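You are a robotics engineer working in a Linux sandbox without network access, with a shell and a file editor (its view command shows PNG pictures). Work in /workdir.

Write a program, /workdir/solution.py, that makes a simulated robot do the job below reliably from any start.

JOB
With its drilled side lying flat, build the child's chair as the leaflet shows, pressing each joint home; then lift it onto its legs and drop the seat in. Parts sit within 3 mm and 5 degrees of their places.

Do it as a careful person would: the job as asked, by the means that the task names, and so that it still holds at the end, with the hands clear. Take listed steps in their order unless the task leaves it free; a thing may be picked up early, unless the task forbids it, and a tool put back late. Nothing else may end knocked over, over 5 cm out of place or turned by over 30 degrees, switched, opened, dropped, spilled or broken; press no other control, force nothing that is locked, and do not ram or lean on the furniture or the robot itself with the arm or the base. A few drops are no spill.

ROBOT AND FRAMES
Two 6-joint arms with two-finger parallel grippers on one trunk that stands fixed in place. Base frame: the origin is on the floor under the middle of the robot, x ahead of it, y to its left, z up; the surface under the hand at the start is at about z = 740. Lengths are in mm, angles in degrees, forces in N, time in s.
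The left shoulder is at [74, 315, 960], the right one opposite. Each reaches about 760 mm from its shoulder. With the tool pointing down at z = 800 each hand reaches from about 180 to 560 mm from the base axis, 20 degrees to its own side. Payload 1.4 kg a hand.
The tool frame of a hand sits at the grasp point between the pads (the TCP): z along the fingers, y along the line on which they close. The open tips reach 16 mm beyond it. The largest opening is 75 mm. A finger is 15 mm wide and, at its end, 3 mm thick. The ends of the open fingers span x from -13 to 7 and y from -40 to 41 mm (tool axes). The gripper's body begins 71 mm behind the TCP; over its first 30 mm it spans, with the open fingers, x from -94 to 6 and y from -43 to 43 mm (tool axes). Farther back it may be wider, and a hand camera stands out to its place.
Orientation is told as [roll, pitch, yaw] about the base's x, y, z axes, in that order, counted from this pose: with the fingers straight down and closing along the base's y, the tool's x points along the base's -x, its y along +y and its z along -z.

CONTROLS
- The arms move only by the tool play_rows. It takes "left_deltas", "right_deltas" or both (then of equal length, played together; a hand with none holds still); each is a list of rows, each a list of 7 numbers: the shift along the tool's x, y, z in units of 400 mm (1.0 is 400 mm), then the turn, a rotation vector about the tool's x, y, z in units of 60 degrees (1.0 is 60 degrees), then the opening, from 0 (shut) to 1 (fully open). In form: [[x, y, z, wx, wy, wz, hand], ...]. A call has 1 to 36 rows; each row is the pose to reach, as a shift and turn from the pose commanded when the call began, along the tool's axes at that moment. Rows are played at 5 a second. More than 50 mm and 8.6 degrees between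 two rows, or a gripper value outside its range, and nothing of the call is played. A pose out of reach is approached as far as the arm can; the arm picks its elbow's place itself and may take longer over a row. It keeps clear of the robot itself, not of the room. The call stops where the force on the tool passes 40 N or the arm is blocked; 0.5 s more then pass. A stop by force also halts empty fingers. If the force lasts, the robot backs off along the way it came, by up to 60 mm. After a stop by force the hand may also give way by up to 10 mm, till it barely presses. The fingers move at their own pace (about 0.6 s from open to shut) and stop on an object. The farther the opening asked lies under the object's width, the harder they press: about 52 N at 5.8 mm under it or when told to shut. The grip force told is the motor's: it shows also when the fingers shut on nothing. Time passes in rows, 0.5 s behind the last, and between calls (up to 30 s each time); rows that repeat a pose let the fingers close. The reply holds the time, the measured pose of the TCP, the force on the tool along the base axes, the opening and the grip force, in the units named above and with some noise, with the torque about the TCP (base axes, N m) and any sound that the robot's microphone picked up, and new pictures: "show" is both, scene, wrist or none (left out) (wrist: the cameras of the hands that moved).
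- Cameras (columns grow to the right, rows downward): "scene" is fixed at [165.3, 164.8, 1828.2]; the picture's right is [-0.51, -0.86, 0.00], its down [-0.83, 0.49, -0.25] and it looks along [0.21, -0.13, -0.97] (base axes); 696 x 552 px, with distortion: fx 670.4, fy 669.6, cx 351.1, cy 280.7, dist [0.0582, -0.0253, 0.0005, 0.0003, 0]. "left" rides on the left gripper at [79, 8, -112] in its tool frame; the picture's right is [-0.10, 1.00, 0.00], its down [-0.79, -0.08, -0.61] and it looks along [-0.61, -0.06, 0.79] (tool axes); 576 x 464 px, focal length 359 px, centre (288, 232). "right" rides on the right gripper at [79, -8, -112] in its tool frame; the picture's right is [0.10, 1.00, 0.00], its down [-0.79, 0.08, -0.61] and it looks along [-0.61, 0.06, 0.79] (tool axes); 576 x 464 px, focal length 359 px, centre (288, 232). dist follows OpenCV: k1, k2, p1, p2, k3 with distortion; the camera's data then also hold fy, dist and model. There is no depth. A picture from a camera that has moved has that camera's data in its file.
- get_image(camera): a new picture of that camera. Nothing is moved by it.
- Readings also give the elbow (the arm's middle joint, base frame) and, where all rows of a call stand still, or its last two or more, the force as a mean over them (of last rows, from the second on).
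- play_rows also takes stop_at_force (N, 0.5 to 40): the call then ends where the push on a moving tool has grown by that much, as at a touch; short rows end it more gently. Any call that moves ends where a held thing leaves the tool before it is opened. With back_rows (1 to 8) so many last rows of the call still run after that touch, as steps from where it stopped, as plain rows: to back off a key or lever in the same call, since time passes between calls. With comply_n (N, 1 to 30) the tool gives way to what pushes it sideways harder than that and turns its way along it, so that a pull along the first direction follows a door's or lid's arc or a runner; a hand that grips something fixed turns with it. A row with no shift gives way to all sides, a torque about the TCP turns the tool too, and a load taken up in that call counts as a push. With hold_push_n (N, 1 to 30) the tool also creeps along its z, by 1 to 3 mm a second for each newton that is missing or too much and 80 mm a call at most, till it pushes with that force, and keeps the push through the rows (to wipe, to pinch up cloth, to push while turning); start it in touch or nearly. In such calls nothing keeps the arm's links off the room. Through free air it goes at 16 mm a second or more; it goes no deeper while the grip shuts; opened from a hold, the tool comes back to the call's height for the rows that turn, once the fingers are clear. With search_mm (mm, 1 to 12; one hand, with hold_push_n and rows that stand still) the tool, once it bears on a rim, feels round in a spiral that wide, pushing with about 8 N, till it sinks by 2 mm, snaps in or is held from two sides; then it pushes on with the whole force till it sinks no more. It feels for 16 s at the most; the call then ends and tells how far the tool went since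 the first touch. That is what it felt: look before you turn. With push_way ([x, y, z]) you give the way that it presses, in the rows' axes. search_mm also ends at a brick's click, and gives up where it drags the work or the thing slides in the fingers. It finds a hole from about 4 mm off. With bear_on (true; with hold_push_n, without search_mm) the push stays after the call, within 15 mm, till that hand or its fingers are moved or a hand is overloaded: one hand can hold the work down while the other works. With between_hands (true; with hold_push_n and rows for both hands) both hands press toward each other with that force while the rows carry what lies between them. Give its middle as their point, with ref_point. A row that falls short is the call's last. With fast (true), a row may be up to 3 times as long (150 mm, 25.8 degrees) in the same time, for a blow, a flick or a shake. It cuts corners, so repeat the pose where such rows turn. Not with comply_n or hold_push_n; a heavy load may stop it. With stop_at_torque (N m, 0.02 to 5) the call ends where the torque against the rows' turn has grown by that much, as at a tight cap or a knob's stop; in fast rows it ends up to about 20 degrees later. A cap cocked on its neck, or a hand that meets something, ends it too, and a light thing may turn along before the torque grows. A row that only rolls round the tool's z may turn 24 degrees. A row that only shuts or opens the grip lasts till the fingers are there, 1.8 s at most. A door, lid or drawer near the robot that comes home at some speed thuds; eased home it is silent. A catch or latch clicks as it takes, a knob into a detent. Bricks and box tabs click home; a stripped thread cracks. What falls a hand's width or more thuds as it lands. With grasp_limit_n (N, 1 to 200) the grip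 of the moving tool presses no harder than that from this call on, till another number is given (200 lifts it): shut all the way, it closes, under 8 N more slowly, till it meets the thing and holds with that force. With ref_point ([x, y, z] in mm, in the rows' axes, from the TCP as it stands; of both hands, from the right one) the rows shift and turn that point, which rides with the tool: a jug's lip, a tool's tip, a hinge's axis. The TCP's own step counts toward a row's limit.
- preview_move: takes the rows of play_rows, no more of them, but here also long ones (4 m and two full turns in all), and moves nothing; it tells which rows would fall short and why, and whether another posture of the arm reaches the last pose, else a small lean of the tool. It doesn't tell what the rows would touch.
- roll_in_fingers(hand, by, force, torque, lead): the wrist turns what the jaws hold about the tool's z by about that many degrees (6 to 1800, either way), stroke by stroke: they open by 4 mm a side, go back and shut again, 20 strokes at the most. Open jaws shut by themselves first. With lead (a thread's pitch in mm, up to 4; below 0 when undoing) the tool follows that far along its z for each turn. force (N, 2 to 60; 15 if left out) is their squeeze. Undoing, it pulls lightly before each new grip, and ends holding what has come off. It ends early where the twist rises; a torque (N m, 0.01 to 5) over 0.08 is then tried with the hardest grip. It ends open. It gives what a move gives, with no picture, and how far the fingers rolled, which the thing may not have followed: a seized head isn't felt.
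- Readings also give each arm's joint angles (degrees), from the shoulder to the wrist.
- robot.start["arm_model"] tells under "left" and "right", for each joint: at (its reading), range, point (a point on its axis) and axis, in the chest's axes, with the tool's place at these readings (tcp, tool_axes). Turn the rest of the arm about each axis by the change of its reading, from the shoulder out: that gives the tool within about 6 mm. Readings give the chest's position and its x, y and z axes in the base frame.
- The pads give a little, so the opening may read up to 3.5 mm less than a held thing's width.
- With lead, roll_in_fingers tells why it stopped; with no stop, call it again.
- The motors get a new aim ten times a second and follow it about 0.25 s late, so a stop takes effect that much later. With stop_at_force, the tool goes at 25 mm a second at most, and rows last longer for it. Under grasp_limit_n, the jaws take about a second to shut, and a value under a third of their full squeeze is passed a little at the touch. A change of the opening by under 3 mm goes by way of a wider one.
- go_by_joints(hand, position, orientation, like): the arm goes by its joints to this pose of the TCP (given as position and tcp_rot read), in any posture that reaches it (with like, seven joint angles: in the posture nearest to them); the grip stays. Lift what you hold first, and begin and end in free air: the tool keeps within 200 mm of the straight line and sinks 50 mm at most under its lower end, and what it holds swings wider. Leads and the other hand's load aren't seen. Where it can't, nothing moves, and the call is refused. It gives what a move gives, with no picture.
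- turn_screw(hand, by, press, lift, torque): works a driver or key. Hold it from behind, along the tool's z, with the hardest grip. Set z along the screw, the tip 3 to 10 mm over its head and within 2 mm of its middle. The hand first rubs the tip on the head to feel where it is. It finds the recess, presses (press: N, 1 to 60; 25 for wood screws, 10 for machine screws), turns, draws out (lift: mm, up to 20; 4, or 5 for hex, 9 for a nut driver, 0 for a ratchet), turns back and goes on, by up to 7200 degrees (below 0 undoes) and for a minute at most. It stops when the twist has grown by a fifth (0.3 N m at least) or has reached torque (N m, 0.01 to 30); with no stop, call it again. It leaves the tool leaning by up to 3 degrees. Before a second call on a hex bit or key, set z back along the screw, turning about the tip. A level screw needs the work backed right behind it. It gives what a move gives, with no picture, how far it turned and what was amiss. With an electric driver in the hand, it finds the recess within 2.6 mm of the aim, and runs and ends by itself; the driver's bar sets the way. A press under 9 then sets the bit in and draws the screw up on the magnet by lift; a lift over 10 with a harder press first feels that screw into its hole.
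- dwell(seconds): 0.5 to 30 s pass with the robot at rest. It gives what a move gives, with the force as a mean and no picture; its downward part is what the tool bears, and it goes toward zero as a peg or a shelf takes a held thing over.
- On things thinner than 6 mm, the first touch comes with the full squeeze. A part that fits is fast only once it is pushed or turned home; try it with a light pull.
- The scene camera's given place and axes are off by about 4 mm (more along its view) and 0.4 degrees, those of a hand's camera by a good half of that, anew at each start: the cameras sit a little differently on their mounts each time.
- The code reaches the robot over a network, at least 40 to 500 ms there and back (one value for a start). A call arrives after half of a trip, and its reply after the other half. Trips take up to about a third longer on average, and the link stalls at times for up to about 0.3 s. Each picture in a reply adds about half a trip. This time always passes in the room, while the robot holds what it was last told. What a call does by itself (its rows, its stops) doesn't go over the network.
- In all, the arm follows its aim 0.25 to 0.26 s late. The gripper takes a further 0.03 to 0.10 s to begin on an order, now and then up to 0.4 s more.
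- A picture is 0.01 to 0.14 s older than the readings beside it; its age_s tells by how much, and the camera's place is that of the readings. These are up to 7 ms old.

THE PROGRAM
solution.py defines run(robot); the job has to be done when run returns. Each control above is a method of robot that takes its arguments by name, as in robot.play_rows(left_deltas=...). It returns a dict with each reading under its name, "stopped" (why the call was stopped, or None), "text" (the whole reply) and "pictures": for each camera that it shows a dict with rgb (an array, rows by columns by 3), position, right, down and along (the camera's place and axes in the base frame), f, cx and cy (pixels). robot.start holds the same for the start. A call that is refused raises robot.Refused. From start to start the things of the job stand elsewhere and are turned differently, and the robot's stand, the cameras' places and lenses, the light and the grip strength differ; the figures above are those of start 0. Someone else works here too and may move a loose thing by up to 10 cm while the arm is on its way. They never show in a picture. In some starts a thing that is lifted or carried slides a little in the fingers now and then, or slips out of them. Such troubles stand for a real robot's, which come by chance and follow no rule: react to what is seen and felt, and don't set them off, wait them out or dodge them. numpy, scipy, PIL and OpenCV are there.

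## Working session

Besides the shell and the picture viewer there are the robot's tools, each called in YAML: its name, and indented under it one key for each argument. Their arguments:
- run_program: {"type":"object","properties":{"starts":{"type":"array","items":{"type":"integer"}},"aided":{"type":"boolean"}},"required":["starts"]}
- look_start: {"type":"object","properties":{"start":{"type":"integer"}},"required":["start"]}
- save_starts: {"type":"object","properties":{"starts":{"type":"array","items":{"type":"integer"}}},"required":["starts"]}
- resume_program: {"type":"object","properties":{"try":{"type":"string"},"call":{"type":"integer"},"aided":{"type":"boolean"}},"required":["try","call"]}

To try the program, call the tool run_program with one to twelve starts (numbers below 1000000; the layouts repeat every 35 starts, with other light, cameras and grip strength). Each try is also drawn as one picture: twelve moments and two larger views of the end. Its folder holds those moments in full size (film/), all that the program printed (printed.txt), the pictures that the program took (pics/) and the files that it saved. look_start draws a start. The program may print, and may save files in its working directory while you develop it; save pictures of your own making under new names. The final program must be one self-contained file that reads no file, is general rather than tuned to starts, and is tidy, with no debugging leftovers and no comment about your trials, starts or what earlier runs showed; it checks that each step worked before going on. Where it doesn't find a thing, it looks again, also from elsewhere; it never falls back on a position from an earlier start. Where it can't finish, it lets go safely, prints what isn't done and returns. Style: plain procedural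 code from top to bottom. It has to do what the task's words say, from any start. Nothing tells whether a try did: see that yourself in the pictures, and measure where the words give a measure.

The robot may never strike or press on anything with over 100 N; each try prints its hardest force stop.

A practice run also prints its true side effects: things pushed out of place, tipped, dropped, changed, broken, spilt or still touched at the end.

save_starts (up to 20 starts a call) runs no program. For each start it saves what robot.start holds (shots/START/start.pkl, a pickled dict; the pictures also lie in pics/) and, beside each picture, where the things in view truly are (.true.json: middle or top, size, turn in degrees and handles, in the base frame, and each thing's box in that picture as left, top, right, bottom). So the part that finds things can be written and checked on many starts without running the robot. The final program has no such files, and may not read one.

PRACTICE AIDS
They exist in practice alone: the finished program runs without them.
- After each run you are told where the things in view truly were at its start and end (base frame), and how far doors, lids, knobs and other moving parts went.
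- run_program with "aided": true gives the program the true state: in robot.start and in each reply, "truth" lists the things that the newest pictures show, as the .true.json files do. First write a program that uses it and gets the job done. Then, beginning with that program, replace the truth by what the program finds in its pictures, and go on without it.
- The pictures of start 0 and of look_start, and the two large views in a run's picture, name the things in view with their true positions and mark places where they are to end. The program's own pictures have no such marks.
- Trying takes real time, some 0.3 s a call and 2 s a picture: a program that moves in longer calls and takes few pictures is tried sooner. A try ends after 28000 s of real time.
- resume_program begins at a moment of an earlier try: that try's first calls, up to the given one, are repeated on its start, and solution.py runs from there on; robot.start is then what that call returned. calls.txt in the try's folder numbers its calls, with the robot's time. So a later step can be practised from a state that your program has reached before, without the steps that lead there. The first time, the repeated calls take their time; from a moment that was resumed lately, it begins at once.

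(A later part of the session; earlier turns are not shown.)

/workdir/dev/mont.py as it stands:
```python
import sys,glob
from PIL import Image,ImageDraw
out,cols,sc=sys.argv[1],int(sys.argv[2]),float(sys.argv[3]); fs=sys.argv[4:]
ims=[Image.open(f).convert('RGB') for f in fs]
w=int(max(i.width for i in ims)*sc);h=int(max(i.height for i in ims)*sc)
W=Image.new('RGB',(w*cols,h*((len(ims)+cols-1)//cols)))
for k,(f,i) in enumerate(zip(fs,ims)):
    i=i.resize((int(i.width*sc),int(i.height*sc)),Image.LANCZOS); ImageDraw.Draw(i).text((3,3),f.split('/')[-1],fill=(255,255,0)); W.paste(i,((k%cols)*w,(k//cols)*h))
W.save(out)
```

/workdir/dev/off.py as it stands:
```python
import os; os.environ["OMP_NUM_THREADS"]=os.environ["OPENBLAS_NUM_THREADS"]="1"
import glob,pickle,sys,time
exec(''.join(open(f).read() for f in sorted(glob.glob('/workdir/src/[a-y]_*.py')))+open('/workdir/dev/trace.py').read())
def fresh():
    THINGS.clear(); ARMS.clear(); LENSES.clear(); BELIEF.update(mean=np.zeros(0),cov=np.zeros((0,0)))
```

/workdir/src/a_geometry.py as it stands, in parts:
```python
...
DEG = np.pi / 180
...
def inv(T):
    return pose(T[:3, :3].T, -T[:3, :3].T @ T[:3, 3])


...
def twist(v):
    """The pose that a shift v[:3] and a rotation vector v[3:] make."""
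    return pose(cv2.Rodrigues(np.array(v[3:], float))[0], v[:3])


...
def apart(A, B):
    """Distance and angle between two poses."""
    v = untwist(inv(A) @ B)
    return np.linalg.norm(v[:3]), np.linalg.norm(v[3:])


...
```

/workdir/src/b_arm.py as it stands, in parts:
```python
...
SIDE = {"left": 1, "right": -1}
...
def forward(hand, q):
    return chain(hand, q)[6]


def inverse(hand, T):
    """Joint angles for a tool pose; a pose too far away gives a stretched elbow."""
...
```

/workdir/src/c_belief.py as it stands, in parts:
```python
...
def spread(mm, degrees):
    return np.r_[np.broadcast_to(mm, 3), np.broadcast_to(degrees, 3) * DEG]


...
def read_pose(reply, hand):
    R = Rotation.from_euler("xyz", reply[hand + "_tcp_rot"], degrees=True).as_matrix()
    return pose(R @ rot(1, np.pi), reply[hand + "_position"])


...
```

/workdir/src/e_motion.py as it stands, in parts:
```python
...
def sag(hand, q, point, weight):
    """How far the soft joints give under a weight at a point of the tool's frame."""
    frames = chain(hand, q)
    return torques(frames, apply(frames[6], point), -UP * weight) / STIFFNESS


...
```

```bash
cd /workdir && cat > /tmp/b.py <<'E'
exec(open('/workdir/dev/off.py').read())
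np.set_printoptions(precision=1)
out=[]
for f in sorted(glob.glob('/workdir/runs/*/log.pkl')):
  try: start,log=pickle.load(open(f,'rb'))
  except Exception as e: continue
  if not isinstance(start,dict) or 'left_tcp_rot' not in start: continue
  cmd={h:read_pose(start,h) for h in SIDE}; clean={h:start['time']==0 for h in SIDE}; prev=start
  for n,(k,kw,r) in enumerate(log,1):
    for h in SIDE:
        d=kw.get(h+'_deltas')
        if not d: continue
        cmd[h]=cmd[h]@twist(np.array(d[-1][:6])*spread(400,60))
        lag=apart(cmd[h],read_pose(r,h))/np.array([1,DEG]); e=(inverse(h,cmd[h])-inverse(h,read_pose(r,h)))/DEG
        if r['stopped'] or lag[1]>17 or lag[0]>80: print(f.split('/')[-2],n,h,clean[h],len(d),lag,e,'vs prev',apart(cmd[h],read_pose(prev,h))/np.array([1,DEG]),r[h+'_force'],(r['stopped'] or '')[:75])
        if r['stopped'] or 'out of reach' in r['text']: cmd[h]=read_pose(r,h); clean[h]=False
    if 'left_tcp_rot' in r: prev=r
aim=np.array([42.4,14.7,57.4,29.7,-64.5,-114.8])*DEG; q=aim
for _ in range(20): q=aim+sag('right',q,np.array([38.17,-20.29,111.16]),9.2)
print(q/DEG,(q-aim)/DEG,apart(forward('right',q),forward('right',aim))/np.array([1,DEG]))
aim=np.array([38.3,13.8,58.6,76.3,-27.1,-111.3])*DEG; q=aim
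for _ in range(20): q=aim+sag('right',q,np.array([38.17,-20.29,111.16]),9.2)
print(q/DEG,(q-aim)/DEG,apart(forward('right',q),forward('right',aim))/np.array([1,DEG]))
E
python3 /tmp/b.py; sed -n '436,446p' runs/021_start32/calls.txt | cut -c1-300
```

```text
006_start0 23 left False 6 [85.3 14.3] [ 0.3  6.5  3.9  4.  -0.1  0.3] vs prev [90.9 15.2] [-3.0, 0.8, 25.5] 
006_start0 24 left False 6 [100.9  16.7] [ 0.1  8.2  4.6  4.  -0.1  0.3] vs prev [103.5  17. ] [-3.2, 1.5, 33.2] 
006_start0 25 left False 6 [130.1  21.5] [ 0.1 10.9  6.   4.6 -0.3  0.1] vs prev [119.   19.9] [-0.6, 2.3, 7.5] stopped in row 5 (left hand): the force on the tool passed its limit at 40 
008_start0 7 left False 11 [88.  16.1] [ 0.   4.9  3.6  7.6 -0.2 -0.3] vs prev [94.3 17.2] [0.9, -0.1, 18.3] 
008_start0 11 left False 11 [106.8  19.8] [ 0.   6.1  4.3  9.3 -0.4 -0.1] vs prev [116.   21.5] [0.1, 0.3, 22.0] 
008_start0 15 left False 11 [124.6  23.5] [ 0.1  6.9  5.  11.7 -0.4 -0. ] vs prev [137.8  25.9] [0.8, 0.1, 23.8] 
008_start0 19 left False 11 [144.4  27.3] [ 0.1  8.1  6.  13.3 -0.3 -0.1] vs prev [158.6  29.6] [3.0, -2.0, 28.1] 
014_start0 1 left False 12 [78.1 17. ] [-0.   6.1  5.1  5.8  0.7  0.2] vs prev [85.1 18.6] [0.0, 0.3, 22.4] 
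014_start0 5 left False 14 [106.4  24.1] [-0.   8.6  6.9  8.6  0.9  0.3] vs prev [117.9  26.4] [0.3, -0.4, 31.2] 
014_start0 9 left False 15 [135.   30.9] [-0.  11.1  8.9 10.8  1.4  0.5] vs prev [135.8  31. ] [-0.7, -0.6, 5.5] stopped in row 13 (left hand): the arm was blocked; the commanded pose is n
014_start0 21 left False 14 [89.2 20.4] [ 0.   7.4  5.9  7.1  0.9 -0.1] vs prev [102.9  23.4] [0.7, -0.7, 30.6] 
015_start0 65 right False 12 [84.4 17.4] [-0.1  6.5  4.1  6.4 -2.6 -0.6] vs prev [89.8 18.7] [0.0, -0.3, 18.8] 
015_start0 95 left False 13 [89.9 18.5] [0.2 6.5 3.8 6.7 6.3 0.5] vs prev [96.9 19.7] [0.5, 0.1, 18.1] 
019_start0 31 left True 11 [80.2 12.5] [ 0.1  3.5  2.1  6.9 -0.4  0. ] vs prev [84.  13.3] [-2.2, 1.9, 7.4] 
019_start16 292 right True 13 [115.7  20.3] [-0.2  7.5  4.7  8.6 -1.4  2.5] vs prev [122.4  21.6] [-0.7, -0.9, 18.7] 
019_start16 294 right True 16 [166.6  31. ] [-0.3 11.2  5.9 14.5 -3.2  3. ] vs prev [166.8  30.6] [1.5, 1.1, 2.7] stopped in row 16 (right hand): the arm was blocked; the commanded pose is 
021_start1 39 left True 11 [83. 13.] [ 0.   3.3  2.4  7.4 -0.   0.2] vs prev [88.1 13.6] [1.9, -2.0, 8.0] 
021_start16 348 left True 12 [81.5 15. ] [ 0.1  4.2  2.5  7.6 -4.6  0. ] vs prev [88.5 16.3] [2.1, -1.0, 10.4] 
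021_start3 37 left True 11 [80.1 12.3] [-0.   3.5  2.1  6.6 -0.3 -0.2] vs prev [84.4 12.8] [1.4, -1.4, 8.2] 
021_start32 404 left True 13 [73.7 18.2] [ 0.1  5.   4.7  8.5 -0.5  0.1] vs prev [81.3 20.2] [0.8, -0.7, 22.0] 
021_start32 415 right True 13 [73.1 18.4] [-0.1  4.3  4.8  9.3  0.4 -0.2] vs prev [81.1 20.5] [-0.3, 0.0, 21.0] 
021_start32 420 right True 13 [79.2 19.1] [-0.1  5.3  4.8  9.   0.  -0.2] vs prev [88.  20.7] [-0.3, 0.0, 21.9] 
021_start32 425 right True 14 [109.6  24.1] [-0.   6.1  4.9 13.1 -0.  -0.2] vs prev [118.2  25.8] [0.1, -0.7, 18.9] 
021_start32 430 right True 14 [137.6  27.5] [ 0.   6.   5.1 16.4 -0.2 -0.1] vs prev [131.9  26.1] [0.8, 0.8, -0.2] stopped in row 14 (right hand): the arm was blocked (hand on something outs
021_start32 440 right False 36 [171.8  42.8] [  0.7  -7.5  -2.  -24.8 -10.2  -8.1] vs prev [275.6  77.4] [1.3, 0.0, -6.8] stopped in row 36 (right hand): the arm was blocked; the commanded pose is 
021_start32 441 right False 36 [65.2 35.3] [ -3.2 -12.   38.9 -53.8   5.4  -8.2] vs prev [175.4  59.7] [-11.2, -8.8, -8.7] stopped in row 31 (right hand): the arm was blocked; the commanded pose is 
021_start32 442 right False 31 [108.3  20.5] [ -0.1 -10.6  10.4 -15.8   6.4  -3.8] vs prev [64.4 37.6] [0.7, -0.2, -6.3] stopped in row 31 (right hand): the arm was blocked; the commanded pose is 
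021_start32 443 right False 36 [124.8  22.5] [  0.1   1.2 -15.9  -5.7   6.   -1.5] vs prev [178.9  28.9] [0.7, 1.9, -7.0] stopped in row 36 (right hand): the arm was blocked; the commanded pose is 
021_start32 444 right False 36 [182.9  27.1] [ -2.9  13.9 -35.3  -5.4  -5.9  -0.2] vs prev [294.4  24.7] [-1.9, -1.0, -7.6] stopped in row 36 (right hand): the arm was blocked; the commanded pose is 
021_start32 445 right False 36 [153.6  26.1] [ -1.4  14.3 -35.1  -4.5  -1.8  -2. ] vs prev [197.9  13.2] [1.1, 1.6, -5.6] stopped in row 36 (right hand): the arm was blocked; the commanded pose is 
021_start32 446 right False 36 [64.9 17.3] [ -4.2 -10.4  14.4 -17.5  -0.4  10.7] vs prev [73.   3.6] [1.3, 0.8, -8.2] stopped in row 28 (right hand): the arm was blocked; the commanded pose is 
021_start32 447 right False 23 [120.3  21.8] [ -0.2   8.3 -27.4  -2.    0.4  -2.7] vs prev [103.2  19.6] [0.6, 1.4, -5.0] stopped in row 23 (right hand): the arm was blocked; the commanded pose is 
021_start32 453 right False 2 [89.2 17. ] [-0.2 -3.5 12.7  7.7  3.5 -1.7] vs prev [48.   7.4] [-1.1, -1.1, -1.1] 
021_start32 454 right False 23 [78.4 18. ] [ 0.2  2.7  0.3 15.   3.5 -1.9] vs prev [53.9  2.8] [2.7, 3.6, 5.2] 
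[  42.4   18.5   60.6   43.4  -58.8 -110.5] [ 0.   3.8  3.2 13.7  5.7  4.3] [108.   25.2]
[  38.3   16.8   61.1   84.3  -24.6 -109.2] [0.  3.  2.5 8.  2.5 2.1] [60.6 14.8]
436 1286.1 s play_rows
437 1287.3 s play_rows
438 1290.7 s play_rows
439 1302.3 s play_rows
440 1310.5 s play_rows
441 1317.7 s play_rows
442 1325.1 s play_rows
443 1333.5 s play_rows
444 1342.9 s play_rows
445 1352.2 s play_rows
446 1359.2 s play_rows
```

```bash
cd /workdir && cat > /tmp/b.py <<'E'
exec(open('/workdir/dev/off.py').read())
np.set_printoptions(precision=1)
start,log=pickle.load(open('/workdir/runs/021_start32/log.pkl','rb'))
h='right'
for n in range(438,453):
    r=log[n-1][2]; q=inverse(h,read_pose(r,h)); s=sag('right',q,np.array([38.17,-20.29,111.16]),9.2)
    print(n,q/DEG,s/DEG,apart(forward(h,q),forward(h,q-s))/np.array([1,DEG]),r['stopped'] is not None, r['right_joint angles'])
print(log[439][2]['text'])
print(log[429][2]['text'])
# true command backwards
T=read_pose(log[453][2],h)
for n in range(454,447,-1):
    T=T@inv(twist(np.array(log[n-1][1]['right_deltas'][-1][:6])*spread(400,60))); print(n-1,'cmd',inverse(h,T)/DEG,'q',inverse(h,read_pose(log[n-2][2],h))/DEG)
E
python3 /tmp/b.py
```

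```text
438 [ 43.4  26.3  59.3  78.6 -14.7 -41.5] [0.  2.7 1.9 2.7 0.2 0.4] [33.2  7.5] False [43.4, 26.3, 0.0, 59.3, 78.6, 75.3, -41.5]
439 [  38.2   19.4   57.5   86.2  -25.2 -109.2] [0.  3.  2.5 7.8 2.7 2.1] [59.3 14.5] False [38.1, 19.6, 0.0, 57.2, 86.4, 64.8, -109.2]
440 [  41.7   22.1   59.4   54.5  -54.2 -106.7] [ 0.   3.7  3.1 12.4  6.9  4. ] [101.7  23.8] True [41.7, 22.1, 0.0, 59.4, 54.5, 35.7, -106.7]
441 [ 40.6  68.1  24.2  -0.8 -62.6 -83.6] [ 0.   5.1  3.4 14.6  0.3  4.4] [139.1  27.1] True [40.6, 68.1, 0.0, 24.2, -0.7, 27.4, -83.7]
442 [ 37.   70.3  53.3 -46.7 -63.2 -86.3] [ 0.   4.9  3.3 13.9 -2.5  4.1] [130.3  25.9] True [37.0, 70.3, 0.0, 53.4, -46.8, 26.8, -86.3]
443 [ 37.   59.7  65.7 -52.8 -65.8 -89.2] [ 0.   4.7  3.2 12.9 -3.5  3.9] [119.5  24.5] True [37.0, 59.8, 0.0, 65.6, -52.8, 24.2, -89.3]
444 [ 48.   14.   85.3   7.8 -30.  -85.4] [ 0.   4.3  3.9 18.2  1.   4.3] [153.6  28.9] True [48.0, 14.0, 0.0, 85.2, 7.9, 60.0, -85.5]
445 [ 51.   14.   59.3  47.9 -18.3 -80.6] [ 0.   3.9  3.5 16.6  0.2  3.9] [129.2  25.5] True [51.0, 14.1, 0.0, 59.3, 47.8, 71.6, -80.6]
446 [ 62.5  41.2  20.8  74.  -13.  -90.3] [ 0.   4.1  3.  14.1 -0.7  3.2] [111.5  22.1] True [62.5, 41.2, 0.0, 20.8, 74.0, 77.1, -90.2]
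447 [ 62.5  29.2  43.4  65.9 -11.9 -91.1] [ 0.   4.   3.1 13.5 -0.9  3. ] [107.3  21.4] True [62.5, 29.0, 0.0, 43.8, 65.7, 78.1, -91.1]
448 [ 46.4  23.4  57.8  62.4 -15.4 -47.7] [0.  3.4 2.7 9.6 0.1 1.9] [76.8 16.3] False [46.4, 23.4, 0.0, 57.8, 62.4, 74.6, -47.7]
449 [ 43.5  24.   60.4  64.6 -16.7 -39.9] [0.  3.2 2.5 7.5 0.6 1.2] [62.8 13.6] False [43.5, 23.9, 0.0, 60.5, 64.6, 73.3, -39.9]
450 [ 46.4  29.6  53.5  69.5  -8.6 -38.5] [ 0.   3.2  2.3  6.3 -1.2  1.3] [56.4 12.1] False [46.4, 29.6, 0.0, 53.4, 69.6, 81.4, -38.5]
451 [ 46.8  29.1  60.8  69.8  -8.1 -39.9] [ 0.   3.   2.1  4.1 -1.4  0.9] [44.4  9.5] False [46.8, 29.2, 0.0, 60.6, 69.9, 81.9, -39.9]
452 [ 46.7  34.7  50.4  65.4 -10.8 -38.2] [ 0.   3.4  2.4  6.9 -0.6  1.3] [63.9 13.1] False [46.7, 34.7, 0.0, 50.4, 65.5, 79.1, -38.2]
time: 1310.5
left_position: [183.4, 513.3, 1184.5]
left_tcp_rot: [-0.2, -50.0, 60.2]
left_force: [0.7, 0.0, 0.1]
left_ft_torque: [-0.01, 0.0, 0.01]
left_finger_gap: 0.0
left_grip_force: 41.5
left_joint angles: [-60.0, -25.2, 0.0, 85.5, 69.7, 90.0, 0.1]
left_elbow: [13.9, 220.0, 1199.0]
right_position: [363.4, 117.9, 1161.2]
right_tcp_rot: [-63.2, -21.1, -175.2]
right_force: [1.3, 0.0, -6.8]
right_ft_torque: [-0.85, 0.06, 0.1]
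right_finger_gap: 35.7
right_grip_force: 56.9
right_joint angles: [41.7, 22.1, 0.0, 59.4, 54.5, 35.7, -106.7]
right_elbow: [149.2, -220.9, 1204.9]
right joints allow a turn about the tool's z of: [50.0, 0.0]
chest position: [0.2, 0.1, 960.1]
chest axes: [[1.0, 0.0, -0.0002], [0.0, 1.0, -0.0001], [0.0002, 0.0001, 1.0]]
stops so far: 2
stopped in row 36 (right hand): the arm was blocked; the commanded pose is now the measured one
time: 1259.8
left_position: [183.5, 513.3, 1184.5]
left_tcp_rot: [-0.2, -50.0, 60.2]
left_force: [-0.7, -0.2, 0.3]
left_mean force: [0.45, -0.01, 0.06]
left_ft_torque: [0.01, -0.01, 0.0]
left_finger_gap: 0.0
left_grip_force: 41.3
left_joint angles: [-60.0, -25.2, 0.0, 85.5, 69.7, 90.0, 0.2]
left_elbow: [13.9, 220.0, 1199.0]
right_position: [547.2, -70.1, 1020.9]
right_tcp_rot: [3.6, -48.0, 19.0]
right_force: [0.8, 0.8, -0.2]
right_mean force: [-1.7, -0.26, 14.25]
right_ft_torque: [0.02, -0.04, 0.04]
right_finger_gap: 0.0
right_grip_force: 41.9
right_joint angles: [25.2, 26.4, 0.0, 73.3, 32.2, 91.0, 4.2]
right_elbow: [183.9, -241.0, 1195.9]
right joints allow a turn about the tool's z of: [110.0, -120.0]
chest position: [0.1, 0.0, 960.1]
chest axes: [[1.0, 0.0, 0.0], [0.0, 1.0, 0.0], [0.0, 0.0, 1.0]]
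stops so far: 1
stopped in row 14 (right hand): the arm was blocked (hand on something outside); the commanded pose is now the measured one
453 cmd [ 47.1  32.   48.4  58.8 -10.4 -39.2] q [ 46.9  31.9  48.7  59.6 -10.7 -38.5]
452 cmd [ 47.1  32.   48.4  58.8 -10.4 -39.2] q [ 46.7  34.7  50.4  65.4 -10.8 -38.2]
451 cmd [ 47.   27.3  59.   66.   -6.7 -40.8] q [ 46.8  29.1  60.8  69.8  -8.1 -39.9]
450 cmd [ 46.6  26.9  51.5  63.5  -7.9 -39.7] q [ 46.4  29.6  53.5  69.5  -8.6 -38.5]
449 cmd [ 43.6  22.   56.8  58.5 -17.7 -40.6] q [ 43.5  24.   60.4  64.6 -16.7 -39.9]
448 cmd [ 46.4  21.4  55.1  54.4 -16.2 -49. ] q [ 46.4  23.4  57.8  62.4 -15.4 -47.7]
447 cmd [ 62.5  26.6  41.9  52.6 -11.9 -93.3] q [ 62.5  29.2  43.4  65.9 -11.9 -91.1]
```

```bash
cd /workdir && awk '/STEP fit_rail \(5/{p=1} p' runs/021_start1/notes.txt | cut -c1-250; echo; awk '/STEP fit_rail \(2/{p=1} p' runs/021_start3/notes.txt | grep -B9 -A6 SETBACK | cut -c1-250
```

```text
[786s c221] STEP fit_rail (5,)
[786s c221] plan rail 5 right 2.63 [ 0.71  0.   -0.71] [0. 0. 0.] [  30.   46.   84.   33.   43. -111.] [-46.  31. 131. -22. -27. -31.]
[800s c223]   view 120 right 3 rail 5:0.43
[800s c223] SETBACK fit_rail (5,) rail 5 is not where it was
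[800s c223] CHECKPOINT setback
[803s c224] REVIEW ['rail 5']
[807s c226]   view 121 scene 18 
[811s c227]   view 122 right 2 rail 4:0.37
[811s c227]     cand rail 5 [ 376.92 -552.    764.  ] 172.1 1.22 5688.92 0.44
[811s c227]     cand rail 5 [ 389.3 -558.   749. ] -104.53 0.77 -5828.44 -0.32
[817s c228]   view 123 right 2 rail 5:0.62
[817s c228] found again rail 5 True [ 380.93 -551.33  763.85] [ 378.88 -552.35  764.  ] |-
[817s c228] plan rail 5 right 3.1 [ 0.71  0.   -0.71] [ 0.  0. 30.] [  30.   44.   82.   38.   43. -111.] [-50.  28. 137. -23. -29. -34.]
[828s c230]   view 124 right 3 rail 5:0.44
[828s c230] SETBACK fit_rail (5,) rail 5 is not where it was
[828s c230] CHECKPOINT setback
[832s c231] REVIEW ['rail 5']
[835s c233]   view 125 scene 18 
[839s c234]   view 126 right 2 rail 4:0.59
[839s c234]     cand rail 5 [ 382.89 -551.98  764.  ] 172.78 1.2 5135.16 0.46
[839s c234]     cand rail 5 [ 380.48 -555.46  749.  ] -100.97 0.79 -6544.76 -0.38
[844s c235]   view 127 right 3 rail 4:0.38
[844s c235] found again rail 5 True [ 380.5  -551.22  763.99] [ 379.72 -552.16  764.  ] |-
[844s c235] plan rail 5 right 2.97 [ 0.71  0.   -0.71] [ 0.  0. 30.] [  30.   44.   82.   38.   43. -111.] [-50.  28. 137. -23. -29. -34.]
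[853s c236]   view 128 right 3 rail 5:0.39
[853s c236] SETBACK fit_rail (5,) rail 5 is not where it was
[853s c236] CHECKPOINT setback
[853s c236] wall 1233.6 cpu 128.34
[853s c236] CHECKPOINT end

[605s c183] lifted |rail 2 T[426, -347, 785] y-90 t90 d[-4.1 -1.4  0.5] [ 421.39 -348.43  798.01] [ 0.4  0.2 -1.7] (array([-0.48, -0.03, 12.65]), np.float64(0.384912))
[616s c185]   view 100 right 4 rail 2:1.00
[616s c185] hover [-40.99  -0.24  -1.79  -0.79  -0.15   0.59] |rail 2 T[389, -554, 790] y-74 t90 d[-5.1 -2.3  0. ]
[619s c186] ease right [ 1.54 -0.11 -0.59] [ 0.13  0.35 -0.45  0.15  0.25 -0.03] bias [ 0.   -0.21  0.36 -0.28  0.02 -0.01] F [-2.9  2.   0.9]
[621s c187] ease right [ 1.04 -0.84  0.59] [-0.15  0.01 -0.22  0.02 -0.15 -0.17] bias [ 0.   -0.21  0.36 -0.28  0.02 -0.01] F [ 1.6 -0.3 -0.5]
[621s c187] down [-0.59  1.09 -0.84 -0.08  0.22  0.05] |rail 2 T[388, -554, 749] y-75 t90 d[-4.6 -3.8  0.6]
[625s c189]   view 101 right 4 
[625s c189] plan rail 2 right 0.68 [ 0.82  0.   -0.57] [-11.   0.  90.] [80. 19. 93. 47. 54. 74.] [-73.  40. 121.  13. -33.  94.]
[639s c191]   view 102 right 2 rail 2:0.18
[639s c191] SETBACK fit_rail (2,) rail 2 is not where it was
[639s c191] CHECKPOINT setback
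[639s c191] REVIEW ['rail 2']
[644s c193]   view 103 scene 20 rail 2:0.45
[649s c194]   view 104 right 3 rail 4:0.61 rail 5:0.45
[649s c194]     cand rail 2 [ 480.74 -538.42  749.  ] 14.19 1.37 6847.49 0.81
[649s c194]     cand rail 2 [ 481.6  -538.39  749.  ] 104.17 1.37 6790.98 0.8
--
[795s c235]   view 126 right 6 
[795s c235] left [] [-8.68  4.68  0.   -5.61 -1.84 91.13] |rail 3 T[260, -115, 869] y-178 t7 d[-2.4 -4.9 -0.5] |lower T[382, -26, 749] y-89 t0 d[-1.3 -2.   0.3]
[795s c235] plan rail 3 right 0.42 [ 0.17  0.   -0.98] [  0.   0. 102.] [ 53.  -5. 110.  62.  -1. -37.] [ 41.  -2. 107.  63.   7.  42.]
[810s c238]   view 127 right 13 
[814s c239] ease right [ 0.55 -1.02 -0.22] [-0.03 -0.16  0.2  -0.18  0.22  0.09] bias [ 0.16 -0.01  0.23 -0.36  0.07  0.07] F [2.4 3.5 2.3]
[814s c239]   view 128 right 13 lower:0.67
[814s c239] doubt [0.21 3.39 0.83]
[814s c240]   view 129 scene 17 
[814s c240] doubt2 [0.21 3.39 0.83]
[814s c240] SETBACK fit_rail (3,) rail 3 is not where it was
[814s c240] CHECKPOINT setback
[814s c240] REVIEW ['lower']
[821s c242]   view 130 scene 18 
[826s c243]   view 131 right 15 
[826s c243]     cand lower [380.66 -27.13 749.  ] 0.01 0.99 16733.95 0.77
[826s c243]     cand lower [324.22 -26.31 749.  ] -179.92 0.45 -1898.02 -0.09
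--
[865s c252] ease right [ 0.69 -0.18  0.23] [-0.08 -0.17  0.1  -0.25  0.23  0.03] bias [ 0.12 -0.12  0.24 -0.27  0.16  0.11] F [-0.2  0.4  0. ]
[868s c253]    >> heard: snap
[868s c253] press 12 [ 0.78  0.77 11.95] [ 264.7  -124.54  967.54]
[873s c256]   view 136 right 13 
[873s c256] left ['snap'] [-0.07 -0.18 -0.05  0.02 -0.01 -0.27] |rail 3 T[268, -124, 868] y90 t0 d[-2.1 -0.3  0.1] |lower T[382, -26, 749] y-89 t0 d[-1.4 -1.7  0.1]
[873s c256] CHECKPOINT fit_rail
[873s c256] STEP fit_rail (5,)
[873s c256] plan rail 5 right 1.92 [ 0.71  0.   -0.71] [0. 0. 0.] [ 38.  50.  77.  41.  46. -99.] [-19.  23. 149. -41.  -9.  -8.]
[881s c257]   view 137 right 4 rail 4:0.56 rail 5:0.45
[881s c257] SETBACK fit_rail (5,) rail 5 is not where it was
[881s c257] CHECKPOINT setback
[884s c258] REVIEW ['rail 5']
[888s c260]   view 138 scene 18 
[892s c261]   view 139 right 3 
[892s c261]     cand rail 5 [ 413.93 -395.95  764.  ] 174.72 1.22 6143.66 0.83
[892s c261]     cand rail 5 [ 415.93 -393.79  749.  ] -102.74 0.43 -7863.06 -0.54
[892s c261]     cand rail 5 [ 428.73 -500.96  749.  ] 82.82 0.34 -8850.74 -0.64
[898s c262]   view 140 right 5 
[898s c262] found again rail 5 True [ 412.99 -395.85  763.95] [ 412.62 -395.83  764.  ] |rail 5 T[416, -394, 764] y-95 t90 d[-3.4 -1.8  0. ]
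[898s c262] plan rail 5 right 2.75 [ 0.71  0.   -0.71] [ 0.  0. 30.] [ 38.  47.  74.  46.  46. -98.] [-21.  20. 156. -45. -10. -10.]
[904s c263]   view 141 right 4 rail 4:0.57 rail 5:0.51
[908s c264] ease right [ 2.07  0.55 -0.75] [ 0.11  0.6  -0.48  0.   -0.07  0.27] bias [-0.09 -0.48  0.38 -0.    0.06 -0.21] F [-0.3  0.6 -0.9]
[908s c264]   view 142 right 4 rail 4:0.58 rail 5:0.43
[908s c264] SETBACK fit_rail (5,) rail 5 is not where it was
[908s c264] CHECKPOINT setback
[910s c265] REVIEW ['rail 5']
[914s c267]   view 143 scene 18 
[918s c268]   view 144 right 3 
[918s c268]     cand rail 5 [ 411.86 -395.85  764.  ] 174.71 1.23 6660.88 0.84
[918s c268]     cand rail 5 [ 412.31 -394.02  749.  ] -99.02 0.46 -8971.32 -0.57
[918s c268]     cand rail 5 [ 392.81 -495.75  749.  ] 83.53 0.32 -10109.64 -0.55
[923s c269]   view 145 right 3 rail 5:0.66
[923s c269] found again rail 5 True [ 413.12 -395.84  763.99] [ 412.19 -395.8   764.  ] |rail 5 T[416, -394, 764] y-95 t90 d[-3.8 -1.8  0. ]
[923s c269] plan rail 5 right 2.54 [ 0.71  0.   -0.71] [0. 0. 0.] [ 38.  50.  77.  41.  46. -98.] [-19.  23. 149. -41.  -9.  -8.]
[931s c270]   view 146 right 3 rail 4:0.57 rail 5:0.35
[931s c270] SETBACK fit_rail (5,) rail 5 is not where it was
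[931s c270] CHECKPOINT setback
[931s c270] wall 1402.85 cpu 167.01
[931s c270] CHECKPOINT end
```

```bash
cd /workdir && python3 dev/mont.py v/m.png 3 0.72 runs/021_start1/v120_right.jpg runs/021_start1/v122_right.jpg runs/021_start1/v123_right.jpg runs/021_start3/v102_right.jpg runs/021_start3/v137_right.jpg runs/021_start3/v128_right.jpg
```

```text
(no output)
```

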